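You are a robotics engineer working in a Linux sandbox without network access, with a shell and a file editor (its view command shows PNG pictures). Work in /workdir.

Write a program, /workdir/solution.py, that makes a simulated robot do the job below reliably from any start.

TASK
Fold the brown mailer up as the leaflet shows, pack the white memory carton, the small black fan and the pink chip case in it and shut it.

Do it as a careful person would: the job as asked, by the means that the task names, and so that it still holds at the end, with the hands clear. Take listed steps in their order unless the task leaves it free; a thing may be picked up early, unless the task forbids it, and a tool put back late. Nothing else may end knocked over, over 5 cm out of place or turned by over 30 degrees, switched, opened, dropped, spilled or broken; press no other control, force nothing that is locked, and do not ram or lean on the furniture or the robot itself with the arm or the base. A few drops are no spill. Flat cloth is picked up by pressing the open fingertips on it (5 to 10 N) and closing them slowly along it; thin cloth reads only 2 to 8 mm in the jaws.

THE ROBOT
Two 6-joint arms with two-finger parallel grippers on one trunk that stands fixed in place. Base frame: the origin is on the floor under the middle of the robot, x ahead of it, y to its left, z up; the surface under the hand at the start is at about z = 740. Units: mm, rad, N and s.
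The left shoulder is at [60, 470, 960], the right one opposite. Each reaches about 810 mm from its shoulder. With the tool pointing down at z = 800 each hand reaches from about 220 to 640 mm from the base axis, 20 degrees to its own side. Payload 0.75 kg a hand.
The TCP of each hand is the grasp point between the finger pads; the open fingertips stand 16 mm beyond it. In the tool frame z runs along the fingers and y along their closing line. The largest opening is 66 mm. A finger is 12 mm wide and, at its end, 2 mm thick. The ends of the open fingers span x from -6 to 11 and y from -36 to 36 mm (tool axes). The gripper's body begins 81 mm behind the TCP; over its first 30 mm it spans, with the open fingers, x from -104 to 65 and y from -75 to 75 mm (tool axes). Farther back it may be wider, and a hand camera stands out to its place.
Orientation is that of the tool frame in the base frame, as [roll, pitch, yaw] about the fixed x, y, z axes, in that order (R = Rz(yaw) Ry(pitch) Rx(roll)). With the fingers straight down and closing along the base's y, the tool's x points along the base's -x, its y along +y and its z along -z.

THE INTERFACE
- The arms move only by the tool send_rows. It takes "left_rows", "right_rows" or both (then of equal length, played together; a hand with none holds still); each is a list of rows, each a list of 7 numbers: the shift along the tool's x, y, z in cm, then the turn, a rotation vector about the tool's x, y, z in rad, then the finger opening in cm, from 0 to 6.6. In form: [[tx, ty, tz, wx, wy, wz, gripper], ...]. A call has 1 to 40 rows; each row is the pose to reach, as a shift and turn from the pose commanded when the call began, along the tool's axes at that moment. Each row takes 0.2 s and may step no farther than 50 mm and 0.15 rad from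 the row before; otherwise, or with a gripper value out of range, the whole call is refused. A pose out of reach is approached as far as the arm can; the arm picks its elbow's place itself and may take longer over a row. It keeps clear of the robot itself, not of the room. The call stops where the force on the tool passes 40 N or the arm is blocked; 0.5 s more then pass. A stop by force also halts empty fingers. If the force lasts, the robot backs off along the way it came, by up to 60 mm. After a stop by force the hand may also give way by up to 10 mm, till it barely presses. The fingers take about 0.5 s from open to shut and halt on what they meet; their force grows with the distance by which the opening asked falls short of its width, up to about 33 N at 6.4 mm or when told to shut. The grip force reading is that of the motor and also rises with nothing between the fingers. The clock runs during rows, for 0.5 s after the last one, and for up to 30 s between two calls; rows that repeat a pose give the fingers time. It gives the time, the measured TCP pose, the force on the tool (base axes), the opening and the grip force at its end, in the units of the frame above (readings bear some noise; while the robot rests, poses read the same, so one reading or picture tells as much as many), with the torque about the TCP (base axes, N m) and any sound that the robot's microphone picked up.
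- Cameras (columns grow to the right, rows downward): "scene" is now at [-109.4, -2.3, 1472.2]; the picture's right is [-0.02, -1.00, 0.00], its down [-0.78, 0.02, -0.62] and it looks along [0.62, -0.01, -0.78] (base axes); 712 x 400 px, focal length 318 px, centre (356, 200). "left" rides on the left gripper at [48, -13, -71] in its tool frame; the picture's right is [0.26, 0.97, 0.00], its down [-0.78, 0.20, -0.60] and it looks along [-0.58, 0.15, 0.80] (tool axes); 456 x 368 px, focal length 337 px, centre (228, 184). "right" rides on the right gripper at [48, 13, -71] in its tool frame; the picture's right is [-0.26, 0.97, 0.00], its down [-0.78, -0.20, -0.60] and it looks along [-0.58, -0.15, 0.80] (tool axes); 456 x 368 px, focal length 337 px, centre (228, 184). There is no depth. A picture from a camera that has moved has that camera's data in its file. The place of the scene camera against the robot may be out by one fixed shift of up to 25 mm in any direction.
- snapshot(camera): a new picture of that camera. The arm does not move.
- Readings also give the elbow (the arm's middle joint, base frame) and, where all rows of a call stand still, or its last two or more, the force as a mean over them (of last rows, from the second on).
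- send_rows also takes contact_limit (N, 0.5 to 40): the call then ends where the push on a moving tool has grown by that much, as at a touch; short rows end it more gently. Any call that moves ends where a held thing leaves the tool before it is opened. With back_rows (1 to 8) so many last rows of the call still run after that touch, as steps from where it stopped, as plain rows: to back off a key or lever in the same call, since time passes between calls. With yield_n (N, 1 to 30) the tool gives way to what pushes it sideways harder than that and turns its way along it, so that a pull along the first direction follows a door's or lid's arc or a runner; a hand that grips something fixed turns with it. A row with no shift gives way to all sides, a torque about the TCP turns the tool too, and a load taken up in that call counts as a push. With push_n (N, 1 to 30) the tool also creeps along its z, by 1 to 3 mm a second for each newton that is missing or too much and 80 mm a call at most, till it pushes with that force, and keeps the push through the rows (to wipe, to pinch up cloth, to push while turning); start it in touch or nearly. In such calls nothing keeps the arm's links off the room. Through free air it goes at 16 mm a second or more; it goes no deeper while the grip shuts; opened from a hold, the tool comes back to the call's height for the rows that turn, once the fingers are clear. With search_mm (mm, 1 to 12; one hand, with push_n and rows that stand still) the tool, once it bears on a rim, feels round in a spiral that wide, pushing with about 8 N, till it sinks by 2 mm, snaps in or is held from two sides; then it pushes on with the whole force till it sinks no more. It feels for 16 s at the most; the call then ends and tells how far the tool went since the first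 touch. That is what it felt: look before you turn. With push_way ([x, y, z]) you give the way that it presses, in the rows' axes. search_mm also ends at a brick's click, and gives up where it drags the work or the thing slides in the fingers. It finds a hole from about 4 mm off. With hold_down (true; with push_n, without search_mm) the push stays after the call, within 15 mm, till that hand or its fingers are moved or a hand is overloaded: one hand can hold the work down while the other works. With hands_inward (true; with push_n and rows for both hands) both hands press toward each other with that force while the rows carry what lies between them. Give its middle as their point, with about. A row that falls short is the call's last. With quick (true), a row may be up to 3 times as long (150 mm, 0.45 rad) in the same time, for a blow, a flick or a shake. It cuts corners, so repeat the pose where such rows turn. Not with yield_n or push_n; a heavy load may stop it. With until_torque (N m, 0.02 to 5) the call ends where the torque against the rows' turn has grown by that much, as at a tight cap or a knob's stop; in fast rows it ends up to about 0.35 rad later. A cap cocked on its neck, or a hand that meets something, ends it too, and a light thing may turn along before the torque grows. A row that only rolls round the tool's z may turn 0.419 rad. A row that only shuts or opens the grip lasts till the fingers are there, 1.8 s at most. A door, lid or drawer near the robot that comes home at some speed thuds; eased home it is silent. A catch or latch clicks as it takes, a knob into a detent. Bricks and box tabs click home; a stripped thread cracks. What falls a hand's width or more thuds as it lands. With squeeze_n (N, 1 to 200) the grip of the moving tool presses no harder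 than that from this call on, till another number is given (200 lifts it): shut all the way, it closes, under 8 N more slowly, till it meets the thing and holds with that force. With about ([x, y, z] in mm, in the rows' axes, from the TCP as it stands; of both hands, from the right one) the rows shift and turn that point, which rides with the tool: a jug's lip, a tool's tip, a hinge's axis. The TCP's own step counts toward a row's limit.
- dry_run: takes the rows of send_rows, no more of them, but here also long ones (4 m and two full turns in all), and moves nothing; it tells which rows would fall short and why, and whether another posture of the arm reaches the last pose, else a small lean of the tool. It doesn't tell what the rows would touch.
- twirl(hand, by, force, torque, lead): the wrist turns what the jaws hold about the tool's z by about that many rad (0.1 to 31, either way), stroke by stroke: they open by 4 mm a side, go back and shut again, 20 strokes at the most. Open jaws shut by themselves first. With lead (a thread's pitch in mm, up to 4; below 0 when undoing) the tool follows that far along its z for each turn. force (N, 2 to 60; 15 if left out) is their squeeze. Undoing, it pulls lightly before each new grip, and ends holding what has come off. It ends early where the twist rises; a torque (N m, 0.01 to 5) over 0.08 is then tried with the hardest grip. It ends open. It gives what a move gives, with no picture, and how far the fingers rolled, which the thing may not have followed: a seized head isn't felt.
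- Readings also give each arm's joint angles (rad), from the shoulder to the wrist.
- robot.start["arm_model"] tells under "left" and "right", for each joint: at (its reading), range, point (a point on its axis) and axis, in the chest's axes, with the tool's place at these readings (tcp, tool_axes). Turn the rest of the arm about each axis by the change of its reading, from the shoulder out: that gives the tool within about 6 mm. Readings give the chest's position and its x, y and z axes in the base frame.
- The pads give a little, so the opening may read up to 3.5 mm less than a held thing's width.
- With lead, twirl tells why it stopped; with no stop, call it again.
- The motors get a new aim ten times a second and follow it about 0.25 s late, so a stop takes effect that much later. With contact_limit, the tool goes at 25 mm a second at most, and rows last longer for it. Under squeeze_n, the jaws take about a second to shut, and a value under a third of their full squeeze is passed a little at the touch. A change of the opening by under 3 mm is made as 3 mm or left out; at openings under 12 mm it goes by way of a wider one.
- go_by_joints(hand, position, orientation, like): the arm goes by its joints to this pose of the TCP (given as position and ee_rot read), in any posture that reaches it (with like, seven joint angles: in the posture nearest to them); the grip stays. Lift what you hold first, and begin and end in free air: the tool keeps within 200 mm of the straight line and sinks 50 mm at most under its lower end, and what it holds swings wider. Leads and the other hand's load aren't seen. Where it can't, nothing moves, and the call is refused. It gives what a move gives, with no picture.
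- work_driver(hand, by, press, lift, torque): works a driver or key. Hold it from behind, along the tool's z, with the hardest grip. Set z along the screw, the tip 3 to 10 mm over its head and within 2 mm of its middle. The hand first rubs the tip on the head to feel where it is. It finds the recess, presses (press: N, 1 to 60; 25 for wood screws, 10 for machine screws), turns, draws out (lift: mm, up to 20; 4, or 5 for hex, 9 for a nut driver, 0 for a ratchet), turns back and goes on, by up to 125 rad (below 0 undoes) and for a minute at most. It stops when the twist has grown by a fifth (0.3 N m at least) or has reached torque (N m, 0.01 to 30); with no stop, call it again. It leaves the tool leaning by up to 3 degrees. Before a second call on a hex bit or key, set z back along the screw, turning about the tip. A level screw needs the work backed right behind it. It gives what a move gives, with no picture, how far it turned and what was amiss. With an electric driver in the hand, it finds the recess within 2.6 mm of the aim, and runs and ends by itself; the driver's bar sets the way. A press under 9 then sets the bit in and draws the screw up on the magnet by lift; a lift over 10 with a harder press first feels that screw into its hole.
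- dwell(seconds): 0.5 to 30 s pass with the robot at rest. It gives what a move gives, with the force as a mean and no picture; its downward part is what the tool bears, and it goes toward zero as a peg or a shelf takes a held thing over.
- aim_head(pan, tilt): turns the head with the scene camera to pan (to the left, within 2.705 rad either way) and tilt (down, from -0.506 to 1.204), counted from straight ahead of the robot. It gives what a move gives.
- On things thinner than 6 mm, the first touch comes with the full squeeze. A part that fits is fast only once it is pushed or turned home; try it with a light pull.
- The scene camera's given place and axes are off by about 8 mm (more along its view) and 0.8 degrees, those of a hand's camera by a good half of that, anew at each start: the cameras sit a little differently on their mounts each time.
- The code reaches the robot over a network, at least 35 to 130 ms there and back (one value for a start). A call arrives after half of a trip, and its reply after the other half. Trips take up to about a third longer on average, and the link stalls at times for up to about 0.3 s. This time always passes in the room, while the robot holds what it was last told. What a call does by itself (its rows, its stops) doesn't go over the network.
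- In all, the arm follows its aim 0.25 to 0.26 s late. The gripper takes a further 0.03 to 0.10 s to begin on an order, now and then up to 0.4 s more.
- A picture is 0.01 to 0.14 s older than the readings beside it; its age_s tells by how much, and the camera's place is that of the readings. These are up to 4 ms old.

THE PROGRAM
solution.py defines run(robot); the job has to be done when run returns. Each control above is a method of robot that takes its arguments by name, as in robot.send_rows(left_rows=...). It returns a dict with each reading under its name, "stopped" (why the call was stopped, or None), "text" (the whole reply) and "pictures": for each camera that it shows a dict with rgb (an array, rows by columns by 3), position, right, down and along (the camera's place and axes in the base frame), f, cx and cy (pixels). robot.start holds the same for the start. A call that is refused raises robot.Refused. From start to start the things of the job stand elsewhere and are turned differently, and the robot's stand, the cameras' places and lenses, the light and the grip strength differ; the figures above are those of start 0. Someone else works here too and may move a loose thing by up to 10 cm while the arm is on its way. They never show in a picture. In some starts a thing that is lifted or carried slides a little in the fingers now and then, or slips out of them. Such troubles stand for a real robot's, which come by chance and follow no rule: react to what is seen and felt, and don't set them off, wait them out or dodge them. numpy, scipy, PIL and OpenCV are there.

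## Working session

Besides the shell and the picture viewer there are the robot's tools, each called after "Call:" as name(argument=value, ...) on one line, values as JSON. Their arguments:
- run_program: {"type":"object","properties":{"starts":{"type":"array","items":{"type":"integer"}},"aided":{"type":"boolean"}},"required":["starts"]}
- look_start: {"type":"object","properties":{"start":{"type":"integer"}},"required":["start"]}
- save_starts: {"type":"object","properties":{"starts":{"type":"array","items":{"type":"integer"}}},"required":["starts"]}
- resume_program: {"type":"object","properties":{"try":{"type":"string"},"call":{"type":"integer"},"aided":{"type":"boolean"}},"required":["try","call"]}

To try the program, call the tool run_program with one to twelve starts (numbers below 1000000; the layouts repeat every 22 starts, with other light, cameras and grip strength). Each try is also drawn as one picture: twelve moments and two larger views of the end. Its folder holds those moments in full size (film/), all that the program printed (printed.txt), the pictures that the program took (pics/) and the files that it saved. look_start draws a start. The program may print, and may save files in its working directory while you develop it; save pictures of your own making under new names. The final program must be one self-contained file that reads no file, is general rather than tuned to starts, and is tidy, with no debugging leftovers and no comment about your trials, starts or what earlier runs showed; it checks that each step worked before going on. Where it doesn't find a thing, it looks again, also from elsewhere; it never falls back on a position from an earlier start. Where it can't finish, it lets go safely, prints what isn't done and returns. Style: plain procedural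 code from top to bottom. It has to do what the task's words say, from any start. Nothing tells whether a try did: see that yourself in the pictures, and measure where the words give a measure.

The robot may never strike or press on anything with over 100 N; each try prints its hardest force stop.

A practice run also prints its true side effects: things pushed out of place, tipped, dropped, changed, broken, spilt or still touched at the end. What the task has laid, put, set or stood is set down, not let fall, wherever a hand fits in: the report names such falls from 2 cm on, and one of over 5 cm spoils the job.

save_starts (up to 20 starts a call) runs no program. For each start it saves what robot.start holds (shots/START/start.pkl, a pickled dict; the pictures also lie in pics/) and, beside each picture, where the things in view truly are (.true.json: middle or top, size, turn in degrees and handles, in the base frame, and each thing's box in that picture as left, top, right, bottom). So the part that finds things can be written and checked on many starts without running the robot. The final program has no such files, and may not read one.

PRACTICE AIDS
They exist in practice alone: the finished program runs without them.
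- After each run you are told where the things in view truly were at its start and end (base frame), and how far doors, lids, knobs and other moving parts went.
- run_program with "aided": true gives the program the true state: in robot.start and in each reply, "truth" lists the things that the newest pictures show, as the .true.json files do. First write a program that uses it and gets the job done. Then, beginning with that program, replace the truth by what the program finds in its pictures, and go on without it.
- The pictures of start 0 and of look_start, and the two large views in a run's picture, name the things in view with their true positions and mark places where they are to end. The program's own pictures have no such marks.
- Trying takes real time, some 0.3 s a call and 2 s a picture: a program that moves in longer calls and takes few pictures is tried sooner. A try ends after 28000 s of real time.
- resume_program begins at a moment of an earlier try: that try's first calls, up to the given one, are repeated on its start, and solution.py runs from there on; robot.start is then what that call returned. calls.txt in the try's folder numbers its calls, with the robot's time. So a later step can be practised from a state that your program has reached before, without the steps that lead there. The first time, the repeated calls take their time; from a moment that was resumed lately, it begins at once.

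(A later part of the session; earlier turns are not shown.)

View /workdir/tmp/a.png

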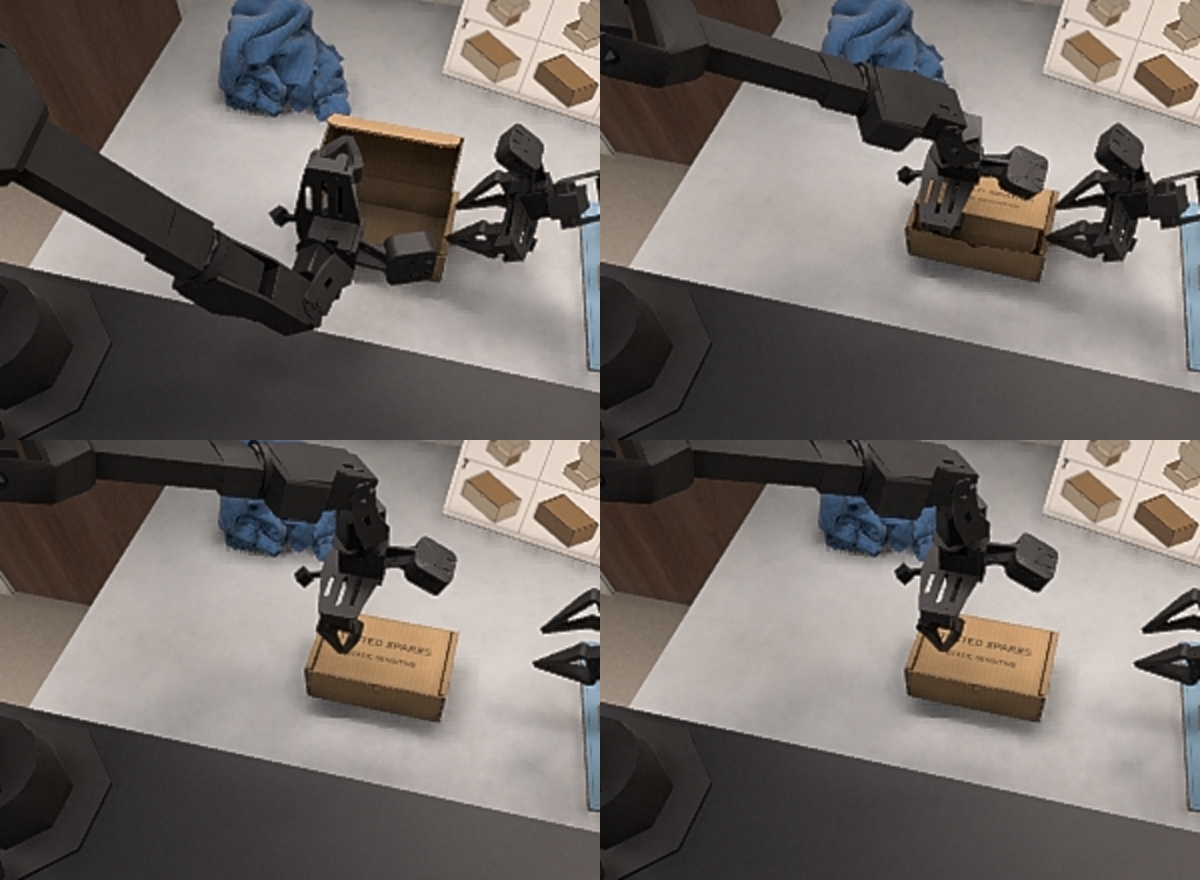

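```bash
cd /workdir && cat dev/vis0.py dev/ident2.py; echo ---; sed -n '/^def main/,/^import base64/p' runs/038_start6/solution.py | cut -c1-250; cat runs/038_start6/out.txt runs/039_start6/out.txt| cut -c1-200; python3 - <<'EOF'
import cv2,numpy as np
ims=[cv2.imread(f'/workdir/shots/{i}/pics/000_scene.png')[20:290,130:640] for i in range(20)]
ims=[cv2.resize(i,None,fx=.75,fy=.75,interpolation=cv2.INTER_AREA) for i in ims]
cv2.imwrite('/workdir/tmp/a.png',np.vstack([np.hstack(ims[i:i+4]) for i in range(0,20,4)]))
EOF
```

```text
from scipy.ndimage import map_coordinates
from scipy.optimize import least_squares
CARD=2.6
HALF=[(-111,0),(-113,6),(-118,9.5),(-122,10.5),(-122,95.5),(-119,96),(-119,123),(-104,149.8),(-66,149.8),(-60.5,150),(-60.5,162.3),(-56.5,162.3),(-56.5,168),(-53.2,229.2),(-42,229.2),(-40,231.5),(-22,231.5),(-20,229.2),(20,229.2),(22,231.5),(40,231.5),(42,229.2),(53.2,229.2),(56.5,168),(56.5,162.3),(60.5,162.3),(60.5,150),(66,149.8),(104,149.8),(119,123),(119,96),(122,95.5),(123,88),(125.3,94),(129.2,104.6),(136,114),(144.8,123),(158,132.8),(172.4,141),(211.3,141),(229.5,88),(237,88),(237,82.5),(273,82.5),(283,79.7),(290.7,72.3),(293.7,61.5),(293.7,0)]
OUTLINE=np.array(HALF+[(u,-v) for u,v in HALF[-2:0:-1]])
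SLOTS=[np.array([(a,c),(b,c),(b,d),(a,d)]) for a,b in ((18.7,43.3),(-43.3,-18.7)) for c,d in ((89.4,93.9),(-93.9,-89.4))]
def rim_points():
    P=[];N=[]
    for poly in [OUTLINE]+SLOTS:
        for a,b in zip(poly,np.roll(poly,-1,0)):
            L=np.linalg.norm(b-a)
            if L<4 or (L<7 and poly is OUTLINE): continue
            n=max(1,int(L/4)); t=(b-a)/L
            for i in range(n): P.append(np.r_[a+(b-a)*(i+1)/(n+1),CARD]); N.append([-t[1],t[0],0])
    return np.array(P),np.array(N)
RIM,RIMN=rim_points()
def proj(C,p,P):
    q=(np.asarray(P,float)-C[:3,3])@C[:3,:3]
    return q[...,:2]/np.maximum(q[...,2:],1)*p['f']+[p['cx']-.5,p['cy']-.5]
def tint(p):
    if 'tint' not in p:
        im=cv2.GaussianBlur(p['rgb'].astype(np.float32),(0,0),.7)
        p['tint']=np.log((im[...,0]+12)/(im[...,2]+12)); p['light']=im.mean(2)
    return p['tint'],p['light']
def rim_match(p,C,rad):
    F,V=tint(p); H,W=F.shape
    uv=proj(C,p,RIM); tt=proj(C,p,RIM+np.cross(RIMN,[0,0,1]))-uv
    n=np.c_[-tt[:,1],tt[:,0]]; n/=np.linalg.norm(n,axis=1)[:,None]+1e-9
    n*=np.sign(((proj(C,p,RIM+RIMN)-uv)*n).sum(1))[:,None]
    s=np.arange(-rad,rad+.01,.5 if rad>6 else .25); X=uv[:,None]+s[None,:,None]*n[:,None]
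    f=lambda I,o: map_coordinates(I,[X[...,1]+o*n[:,None,1],X[...,0]+o*n[:,None,0]],order=1,mode='nearest')
    lim=.45*np.percentile(V[::4,::4],70)
    G=(f(F,-1)-f(F,1))*(f(V,2.5)>lim)*(f(V,-2.5)>lim)*(X[...,0]>2)*(X[...,0]<W-3)*(X[...,1]>2)*(X[...,1]<H-3)
    k=G.argmax(1); ok=(G.max(1)>.12)&(k>0)&(k<len(s)-1)
    return RIM[ok],(uv+s[k,None]*n)[ok],n[ok]
def upd(C,x): return C@T(rodr(x[:3]),x[3:6])
def rim_fit(p,C0):
    x=np.zeros(6)
    for rad in (45,30,20,10,5,3,2.5):
        P,uv,n=rim_match(p,upd(C0,x),rad)
        w=np.array([30,30,30,.1,.1,.1])*(rad/2 if rad>6 else .2)
        o=least_squares(lambda x:np.r_[((proj(upd(C0,x),p,P)-uv)*n).sum(1),x*w],x,loss='cauchy',f_scale=rad/5,x_scale=[.004]*3+[1]*3,max_nfev=12); x=o.x
    return upd(C0,x),(P,uv,n),np.median(np.abs(o.fun[:-6])),np.linalg.inv(o.jac.T@o.jac)
exec(open('/workdir/dev/lib0.py').read());exec(open('/workdir/dev/vis0.py').read())
out=pickle.load(open('/workdir/tmp/ident.pkl','rb'))
def grav(K,q):
    M,P,X=K.fk(q,True)
    ms=[(1,.8,P[1]*.35+P[2]*.65),(2,.75,(P[2]+P[4])/2),(4,.12,P[4]*.7+P[5]*.3),(4,.25,P[5]),(5,.6,tf(M,[-10,0,-95]))]
    return np.array([sum(np.dot(np.cross((c-P[i])/1000,[0,0,-9.81*m]),X[i]) for k,m,c in ms if k>=i) for i in range(6)])
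for (s,h),(rows,B) in out.items():
    st=pickle.load(open(f'/workdir/shots/{s}/start.pkl','rb')); K=Kin(st,h)
    rows=[r for r in rows if r['e']<.31 and len(r['m'][0])>75]
    for r in rows:
        r['qq']=K.ik(r['M'],r['q'])[0]; r['tau']=grav(K,r['qq']); r['sg']=np.sign(r['qq']-K.ik(r['cmd'],r['q'])[0])
    print(s,h,len(rows))
    for name in ('off',):
        def model(x,r):
            dq=x[:6]/57.3
            if name!='off': dq=dq+x[15:21]/57.3*r['tau']
            if name in('off+k+b','all'): dq=dq+x[21:27]/57.3*np.tanh(r['tau']/.03)
            if name=='all': dq=dq+x[27:33]/57.3*r['sg']
            return T(rot([0,0,1],x[12]),[x[13],x[14],0])@K.fk(r['qq']+dq)@CAM[h]@T(rodr(x[6:9]/57.3),x[9:12])
        def res(x):
            o=[]
            for r in rows:
                P,uv,n=r['m']; o.append(((proj(inv(B)@model(x,r),r['p'],P[::3])-uv[::3])*n[::3]).sum(1))
            return np.concatenate(o+[x*np.r_[[.3]*6,[1]*3,[.3]*3,3,3,3,[.5]*18]])
        o=least_squares(res,np.zeros(33),loss='soft_l1',f_scale=1.,max_nfev=20); x=o.x
        tip=np.array([(model(x,r)@inv(CAM[h]))[:3,3]-(r['C']@inv(CAM[h]))[:3,3] for r in rows])
        print(name,'px',np.median(np.abs(o.fun)).round(2),'tip sd',tip.std(0),'off',x[:6],'cam',x[6:12],'k',x[15:21],'b',x[21:27],'fr',x[27:33])
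        if name=='off' and (s,h)==(3,'right'):
            for r,t in zip(rows,tip): print(t,r['qq'],r['tau'],r['sg'],len(r['m'][0]),(r['M']-r['cmd'])[:3,3])
---
def main(robot):
    offs(); sync(); h='left'
    R=lean(199,4,109); t=low_finger(R); n=turn(Z,199)[:,0]
    p=btip(h,t)*[1,1,0]; set_grip(h,24,squeeze_n=10,rest=3); st(h,'closed',low_finger(R,ARM[h]['width'])); mark('closed')
    t=low_finger(R,24); p=p+21*n
    Rf=lambda a: lean(199,min(25,4+1.5*a),109)
    def P(a):
        r=np.interp(a,[0,10,35,75],[p[0]-59,p[0]-59,140,140]); c,s=turn(Z,a)[:2,0]
        return bx(Rf(a),[59+r*c,np.interp(a,[0,10,35],[p[1],p[1],110]),p[2]+r*s],t)
    for A in ((3,6,9),(12,15),(18,21),(24,27),(30,33),(36,39),(42,45)):
        move(h,[P(a) for a in A],step=5,rest=0); st(h,A[-1],low_finger(Rf(A[-1]),ARM[h]['width']))
        if DBG['A']['back wall']+DBG['A']['lid']<3: break
    mark('up'); snap()

import base64
13 closed l [219.5 113.2   2.6] g 33.7 8.5 F [4. 3. 3.] {l: 1.2} [-1.  0.  1.] 0 0
13 MARK closed
14 9 l [216.3 114.2  27.1] g 25.5 4.3 F [1. 7. 2.] {llwi: 3.8, l: 6, bwa: 5} [-1.  1.  1.] 0 0
15 15 l [212.4 114.7  40.9] g 25.5 4.1 F [0. 8. 3.] {llwi: 6, l: 10, bwa: 8} [-1.  1.  1.] 0 0
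16 21 l [206.3 115.5  55.9] g 25.2 3.1 F [18. -7. -3.] {llwi: 8, l: 12, bwa: 11} [-1.  1.  1.] 0 0
17 27 l [198.9 115.9  70.4] g 25.2 3.0 F [18. -6. -1.] {llwi: 10, bwa: 14, l: 18} [-2.  1.  1.] 0 0
18 33 l [188.4 115.9  81.7] g 25.2 2.2 F [17. -7.  0.] {llwi: 11, bwa: 11, l: 31} [-2.  1.  1.] 0 0
19 39 l [178.  115.9  89.8] g 24.8 1.7 F [15. -7. -1.] {llwi: 11, bwa: 10, l: 40} [-2.  1.  1.] 0 0
20 45 l [159.7 111.4  96.9] g 24.4 0.0 F [10. -8. -2.] {l: 11} [-2.  1.  1.] 0 0
20 MARK up
21 down l [226.6 114.    3.1] g 50.3 0.1 F [-7.  4.  3.] {l: 11} [ 1. -0.  1.] 0 0
22 20 l [213.3 113.8  36.7] g 50.3 0.4 F [12. -7. -4.] {llwi: 2.3, l: 19, bwa: 0.9} [ 1. -0.  1.] 0 0
23 40 l [197.9 114.9  67.8] g 50.7 0.3 F [12. -8. -4.] {llwi: 4.2, l: 30, bwa: 6} [ 1. -0.  1.] 0 0
24 60 l [173.9 116.3  94.5] g 50.7 1.6 F [13. -8. -1.] {llwi: 8, l: 43, bwa: 12} [ 1. -0.  1.] 0 0
25 90 l [125.1 116.4 110.7] g 50.7 0.5 F [ 9. -7. -2.] {llwi: 9, bwa: 12, l: 74} [ 1. -0.  1.] 0 0
25 MARK up
27 over l [122.6  50.6 103.5] g 50.3 0.3 F [-5.  8. -1.] {tf: 2.2, llwi: 1.3, l: 70, bwa: 9} [ 1. -0.  1.] 0 0
28 pinched l [123.8  50.9 103.4] g 1.9 30.8 F [-6. 11.  1.] {tf: 1.2, llwi: 1.3, l: 81, bwa: 8} [ 1. -0.  1.] 0 0
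28 MARK pinched
28 r 93.13994198365998
29 40 l [111.2  51.1 129.3] g 1.9 31.4 F [  8. -11.  -6.] {tf: 1.2, llwi: 1.3, l: 57, bwa: 33} [ 1. -0.  2.] 0 0
30 70 l [ 87.3  51.  148.6] g 1.9 31.0 F [ 10. -12.  -6.] {tf: 1.2, llwi: 1.3, l: 34, bwa: 59} [ 1. -0.  2.] 0 0
31 90 l [ 67.7  51.1 154. ] g 2.6 30.7 F [  9. -12.  -3.] {llwi: 1.3, l: 24, bwa: 72} [ 1. -0.  2.] 0 0
32 110 l [ 50.   51.  155.8] g 3.0 31.0 F [  9. -12.   1.] {tf: -2.2, llwi: 1.3, l: 15, bwa: 84} [ 1. -0.  1.] 0 0
32 MARK 110
```

View /workdir/tmp/a.png

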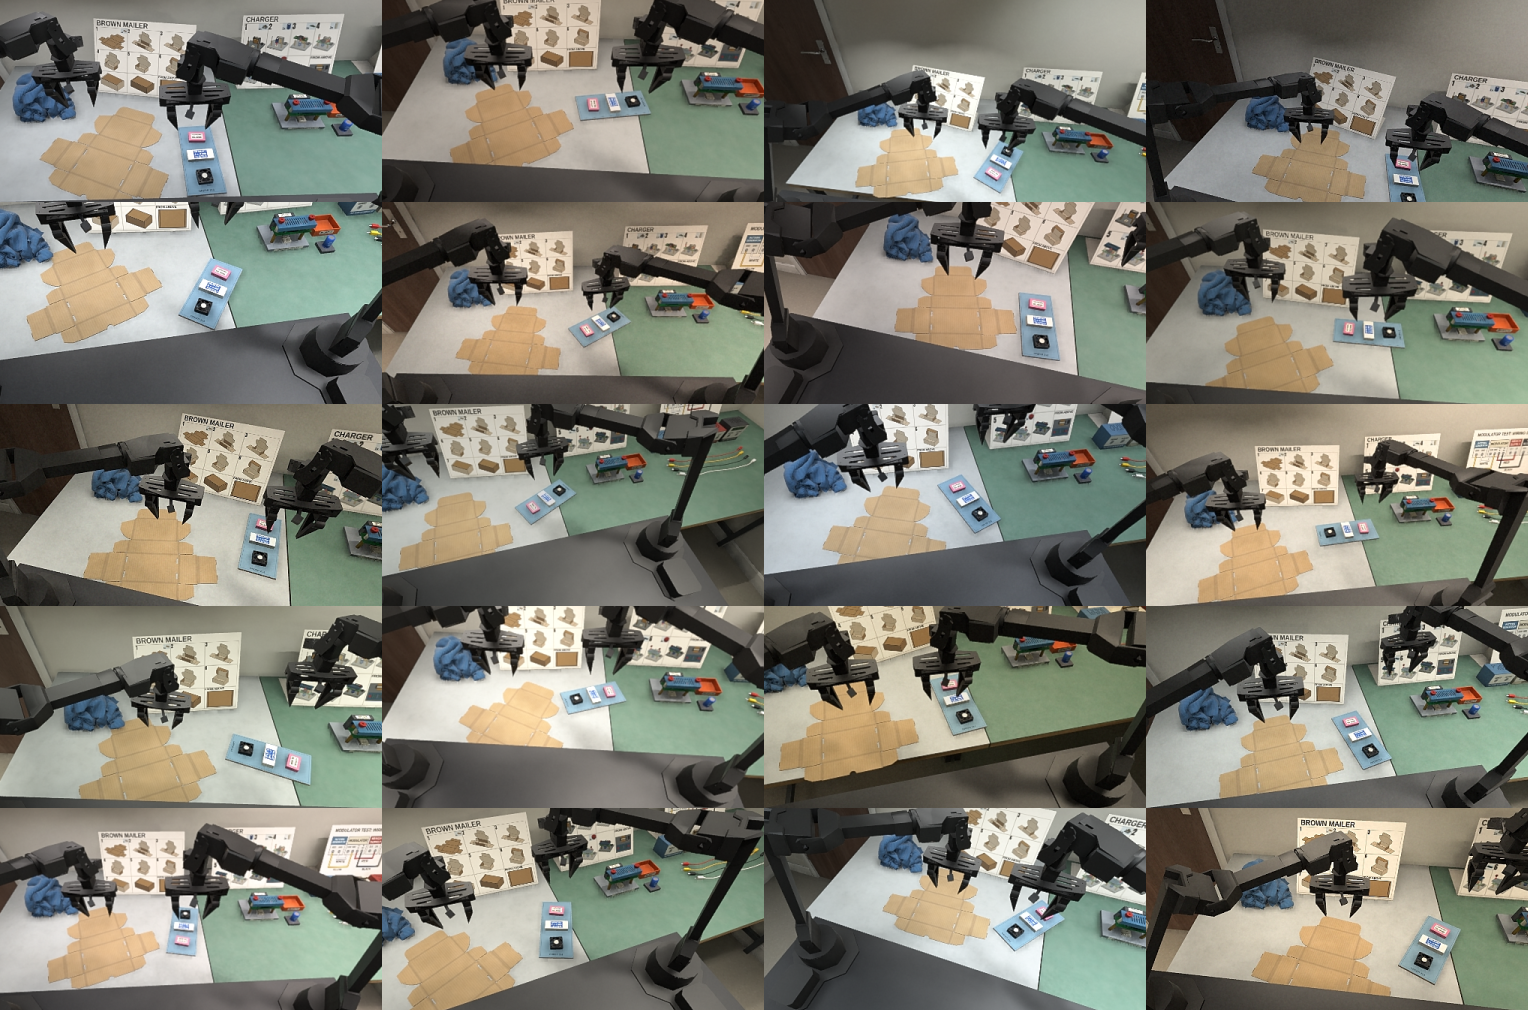

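```bash
cd /workdir && python3 - <<'EOF'
import cv2,numpy as np,pickle,json,glob
for i in range(20):
    s=pickle.load(open(f'shots/{i}/start.pkl','rb')); p=s['pictures']['scene']; T=json.load(open(f'shots/{i}/pics/000_scene.true.json'))['things']
    g=lambda n:[t for t in T if t['name']==n][0] if [t for t in T if t['name']==n] else None
    o=lambda t:'-' if t is None else '%d,%d,%d'%(*t['centre'][:2],t['yaw'])
    print(i,np.round(p['position']).astype(int),round(p['f']),np.round(s['head pan, tilt'],2),np.round(s['chest position']).astype(int),np.round(s['left_position']).astype(int),np.round(s['right_position']).astype(int),*[o(g(n)) for n in ('order board','white memory carton','small black fan','pink chip case')])
print(list(s.keys()), list(p.keys()))
f=sorted(glob.glob('runs/005_start6/pics/*left.png'))[2:14:4]+sorted(glob.glob('runs/005_start3/pics/*right.png'))[1:13:4]
ims=[cv2.imread(x) for x in f]
cv2.imwrite('tmp/a.png',np.vstack([np.hstack(ims[:3]),np.hstack(ims[3:6])]))
EOF
```

```text
0 [-109   -2 1472] 318 [-0.02  0.9 ] [  0   0 960] [ 360  213 1036] [ 280  -74 1037] 370,-131,-86 370,-131,-86 285,-136,-82 451,-126,-91
1 [-118    6 1464] 297 [0.06 0.99] [  0   0 960] [ 313  166 1042] [ 311 -168 1049] - 521,-195,10 536,-279,14 507,-114,5
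2 [ -99   13 1487] 248 [0.12 0.76] [  0   0 960] [ 344   86 1031] [ 315 -163 1043] 478,-255,60 478,-255,60 551,-298,64 407,-214,55
3 [-103   28 1486] 291 [0.27 0.77] [  0   0 960] [380 174 980] [ 331 -124 1003] 469,-188,-84 469,-188,-84 385,-197,-80 551,-179,-89
4 [-128  -12 1455] 331 [-0.15  1.09] [  0   0 960] [ 341   98 1038] [ 366 -202 1050] 384,-255,-125 384,-255,-125 315,-206,-121 451,-302,-130
5 [-113    1 1468] 248 [0.01 0.94] [  0   0 960] [ 310  171 1071] [ 390 -151  971] 486,-197,32 486,-197,32 531,-269,36 443,-128,27
6 [-128   21 1457] 281 [0.26 1.07] [  0   0 960] [ 286   48 1054] [ 398 -368 1072] 401,-261,-85 401,-261,-85 316,-269,-81 482,-254,-90
7 [-110    8 1472] 289 [0.08 0.9 ] [  0   0 960] [ 365  206 1040] [ 274  -93 1076] - 506,-163,-3 503,-248,1 510,-81,-8
8 [-112   24 1472] 324 [0.25 0.9 ] [  0   0 960] [ 320  152 1016] [ 328 -132 1033] - 524,-154,-95 440,-146,-91 606,-161,-100
9 [-127  -19 1457] 246 [-0.23  1.07] [  0   0 960] [ 348  233 1078] [ 335 -115 1017] 445,-147,27 445,-147,27 483,-223,31 408,-74,22
10 [-125  -12 1458] 281 [-0.15  1.06] [  0   0 960] [ 284   59 1055] [ 390 -278 1074] 429,-253,-68 429,-253,-68 350,-284,-64 505,-223,-73
11 [-109   -9 1473] 259 [-0.09  0.89] [  0   0 960] [ 322  148 1034] [ 470 -295  977] 510,-237,-176 510,-237,-176 505,-153,-172 516,-319,179
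12 [-108    4 1474] 325 [0.04 0.88] [  0   0 960] [349  56 971] [ 381 -336 1035] 403,-336,160 403,-336,160 432,-256,164 376,-414,155
13 [-126    4 1456] 251 [0.05 1.08] [  0   0 960] [ 312  168 1052] [ 331 -127 1054] 499,-176,-161 499,-176,-161 471,-95,-157 526,-253,-166
14 [-119  -19 1464] 329 [-0.22  0.99] [  0   0 960] [340  99 998] [ 326 -137 1000] 505,-231,-85 505,-231,-85 420,-239,-81 587,-223,-90
15 [-112  -14 1471] 291 [-0.14  0.91] [  0   0 960] [ 285   54 1058] [ 432 -343 1060] 419,-257,-76 419,-257,-76 336,-278,-72 498,-236,-81
16 [-113   -5 1468] 264 [-0.05  0.94] [  0   0 960] [ 366  203 1001] [ 277  -87 1072] - 499,-107,80 583,-122,84 419,-92,75
17 [-120  -31 1466] 290 [-0.35  0.96] [  0   0 960] [ 341   96 1005] [ 385 -233 1027] 410,-237,-112 410,-237,-112 331,-206,-108 486,-268,-117
18 [-128   29 1458] 276 [0.35 1.05] [  0   0 960] [ 326  138 1010] [ 276  -86 1052] - 503,-183,-127 435,-131,-123 568,-233,-132
19 [-114   12 1468] 320 [0.13 0.94] [  0   0 960] [353  22 976] [ 398 -343 1062] - 438,-331,-119 364,-290,-115 510,-371,-124
['stopped', 'text', 't', 'left_position', 'left_ee_rot', 'left_force', 'left_moment', 'left_gripper_width', 'left_grasp_force', 'left_joint angles', 'left_elbow', 'right_position', 'right_ee_rot', 'right_force', 'right_moment', 'right_gripper_width', 'right_grasp_force', 'right_joint angles', 'right_elbow', 'chest position', 'chest axes', 'head pan, tilt', 'pictures', 'arm_model'] ['position', 'right', 'down', 'along', 'f', 'cx', 'cy', 'age_s', 'rgb']
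```

View /workdir/tmp/a.png

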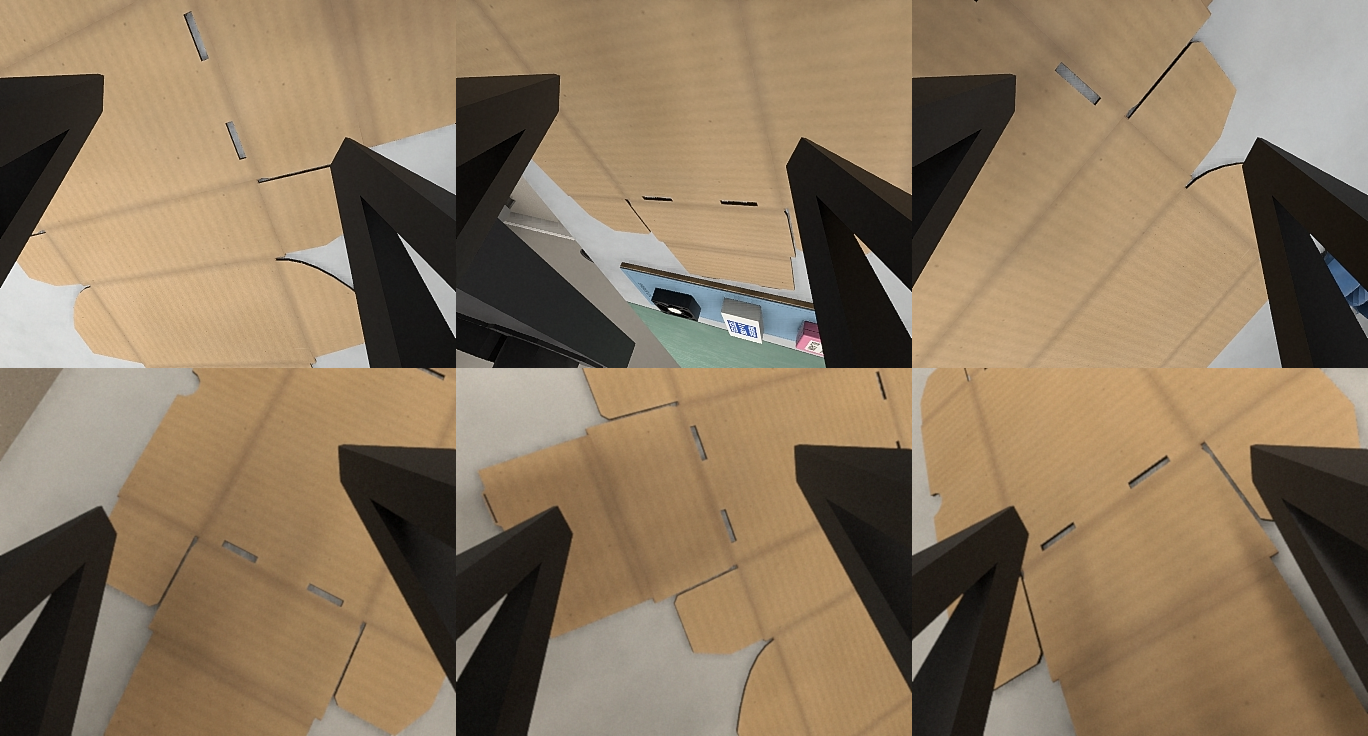

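```bash
cd /workdir && ls && ls dev src && wc -l src/* dev/*.py
```

```text
dev
o
pics
runs
shots
solution.py
src
start0
tmp
dev:
dbg.py
e1.py
e10.py
e11.py
e12.py
e13.py
e14.py
e15.py
e16.py
e17.py
e18.py
e19.py
e2.py
e20.py
e21.py
e22.py
e23.py
e24.py
e25.py
e3.py
e4.py
e5.py
e6.py
e7.py
e8.py
e9.py
fitlead.py
fitout.py
geo.py
ident.py
ident2.py
lib0.py
lib1.py
mk.py
mont.py
p1.py
p2.py
p3.py
rect.py
vis0.py

src:
a_core.py
b_mailer.py
  299 src/a_core.py
   47 src/b_mailer.py
   42 dev/dbg.py
   17 dev/e1.py
   13 dev/e10.py
   14 dev/e11.py
   14 dev/e12.py
   18 dev/e13.py
   25 dev/e14.py
   18 dev/e15.py
   11 dev/e16.py
   14 dev/e17.py
   15 dev/e18.py
   15 dev/e19.py
   22 dev/e2.py
   29 dev/e20.py
   15 dev/e21.py
   10 dev/e22.py
   24 dev/e23.py
   22 dev/e24.py
   24 dev/e25.py
   30 dev/e3.py
   15 dev/e4.py
   31 dev/e5.py
   11 dev/e6.py
   14 dev/e7.py
   12 dev/e8.py
   15 dev/e9.py
   38 dev/fitlead.py
   64 dev/fitout.py
   84 dev/geo.py
   17 dev/ident.py
   29 dev/ident2.py
   99 dev/lib0.py
   79 dev/lib1.py
    8 dev/mk.py
   18 dev/mont.py
   55 dev/p1.py
   40 dev/p2.py
    9 dev/p3.py
   19 dev/rect.py
   43 dev/vis0.py
 1438 total
```

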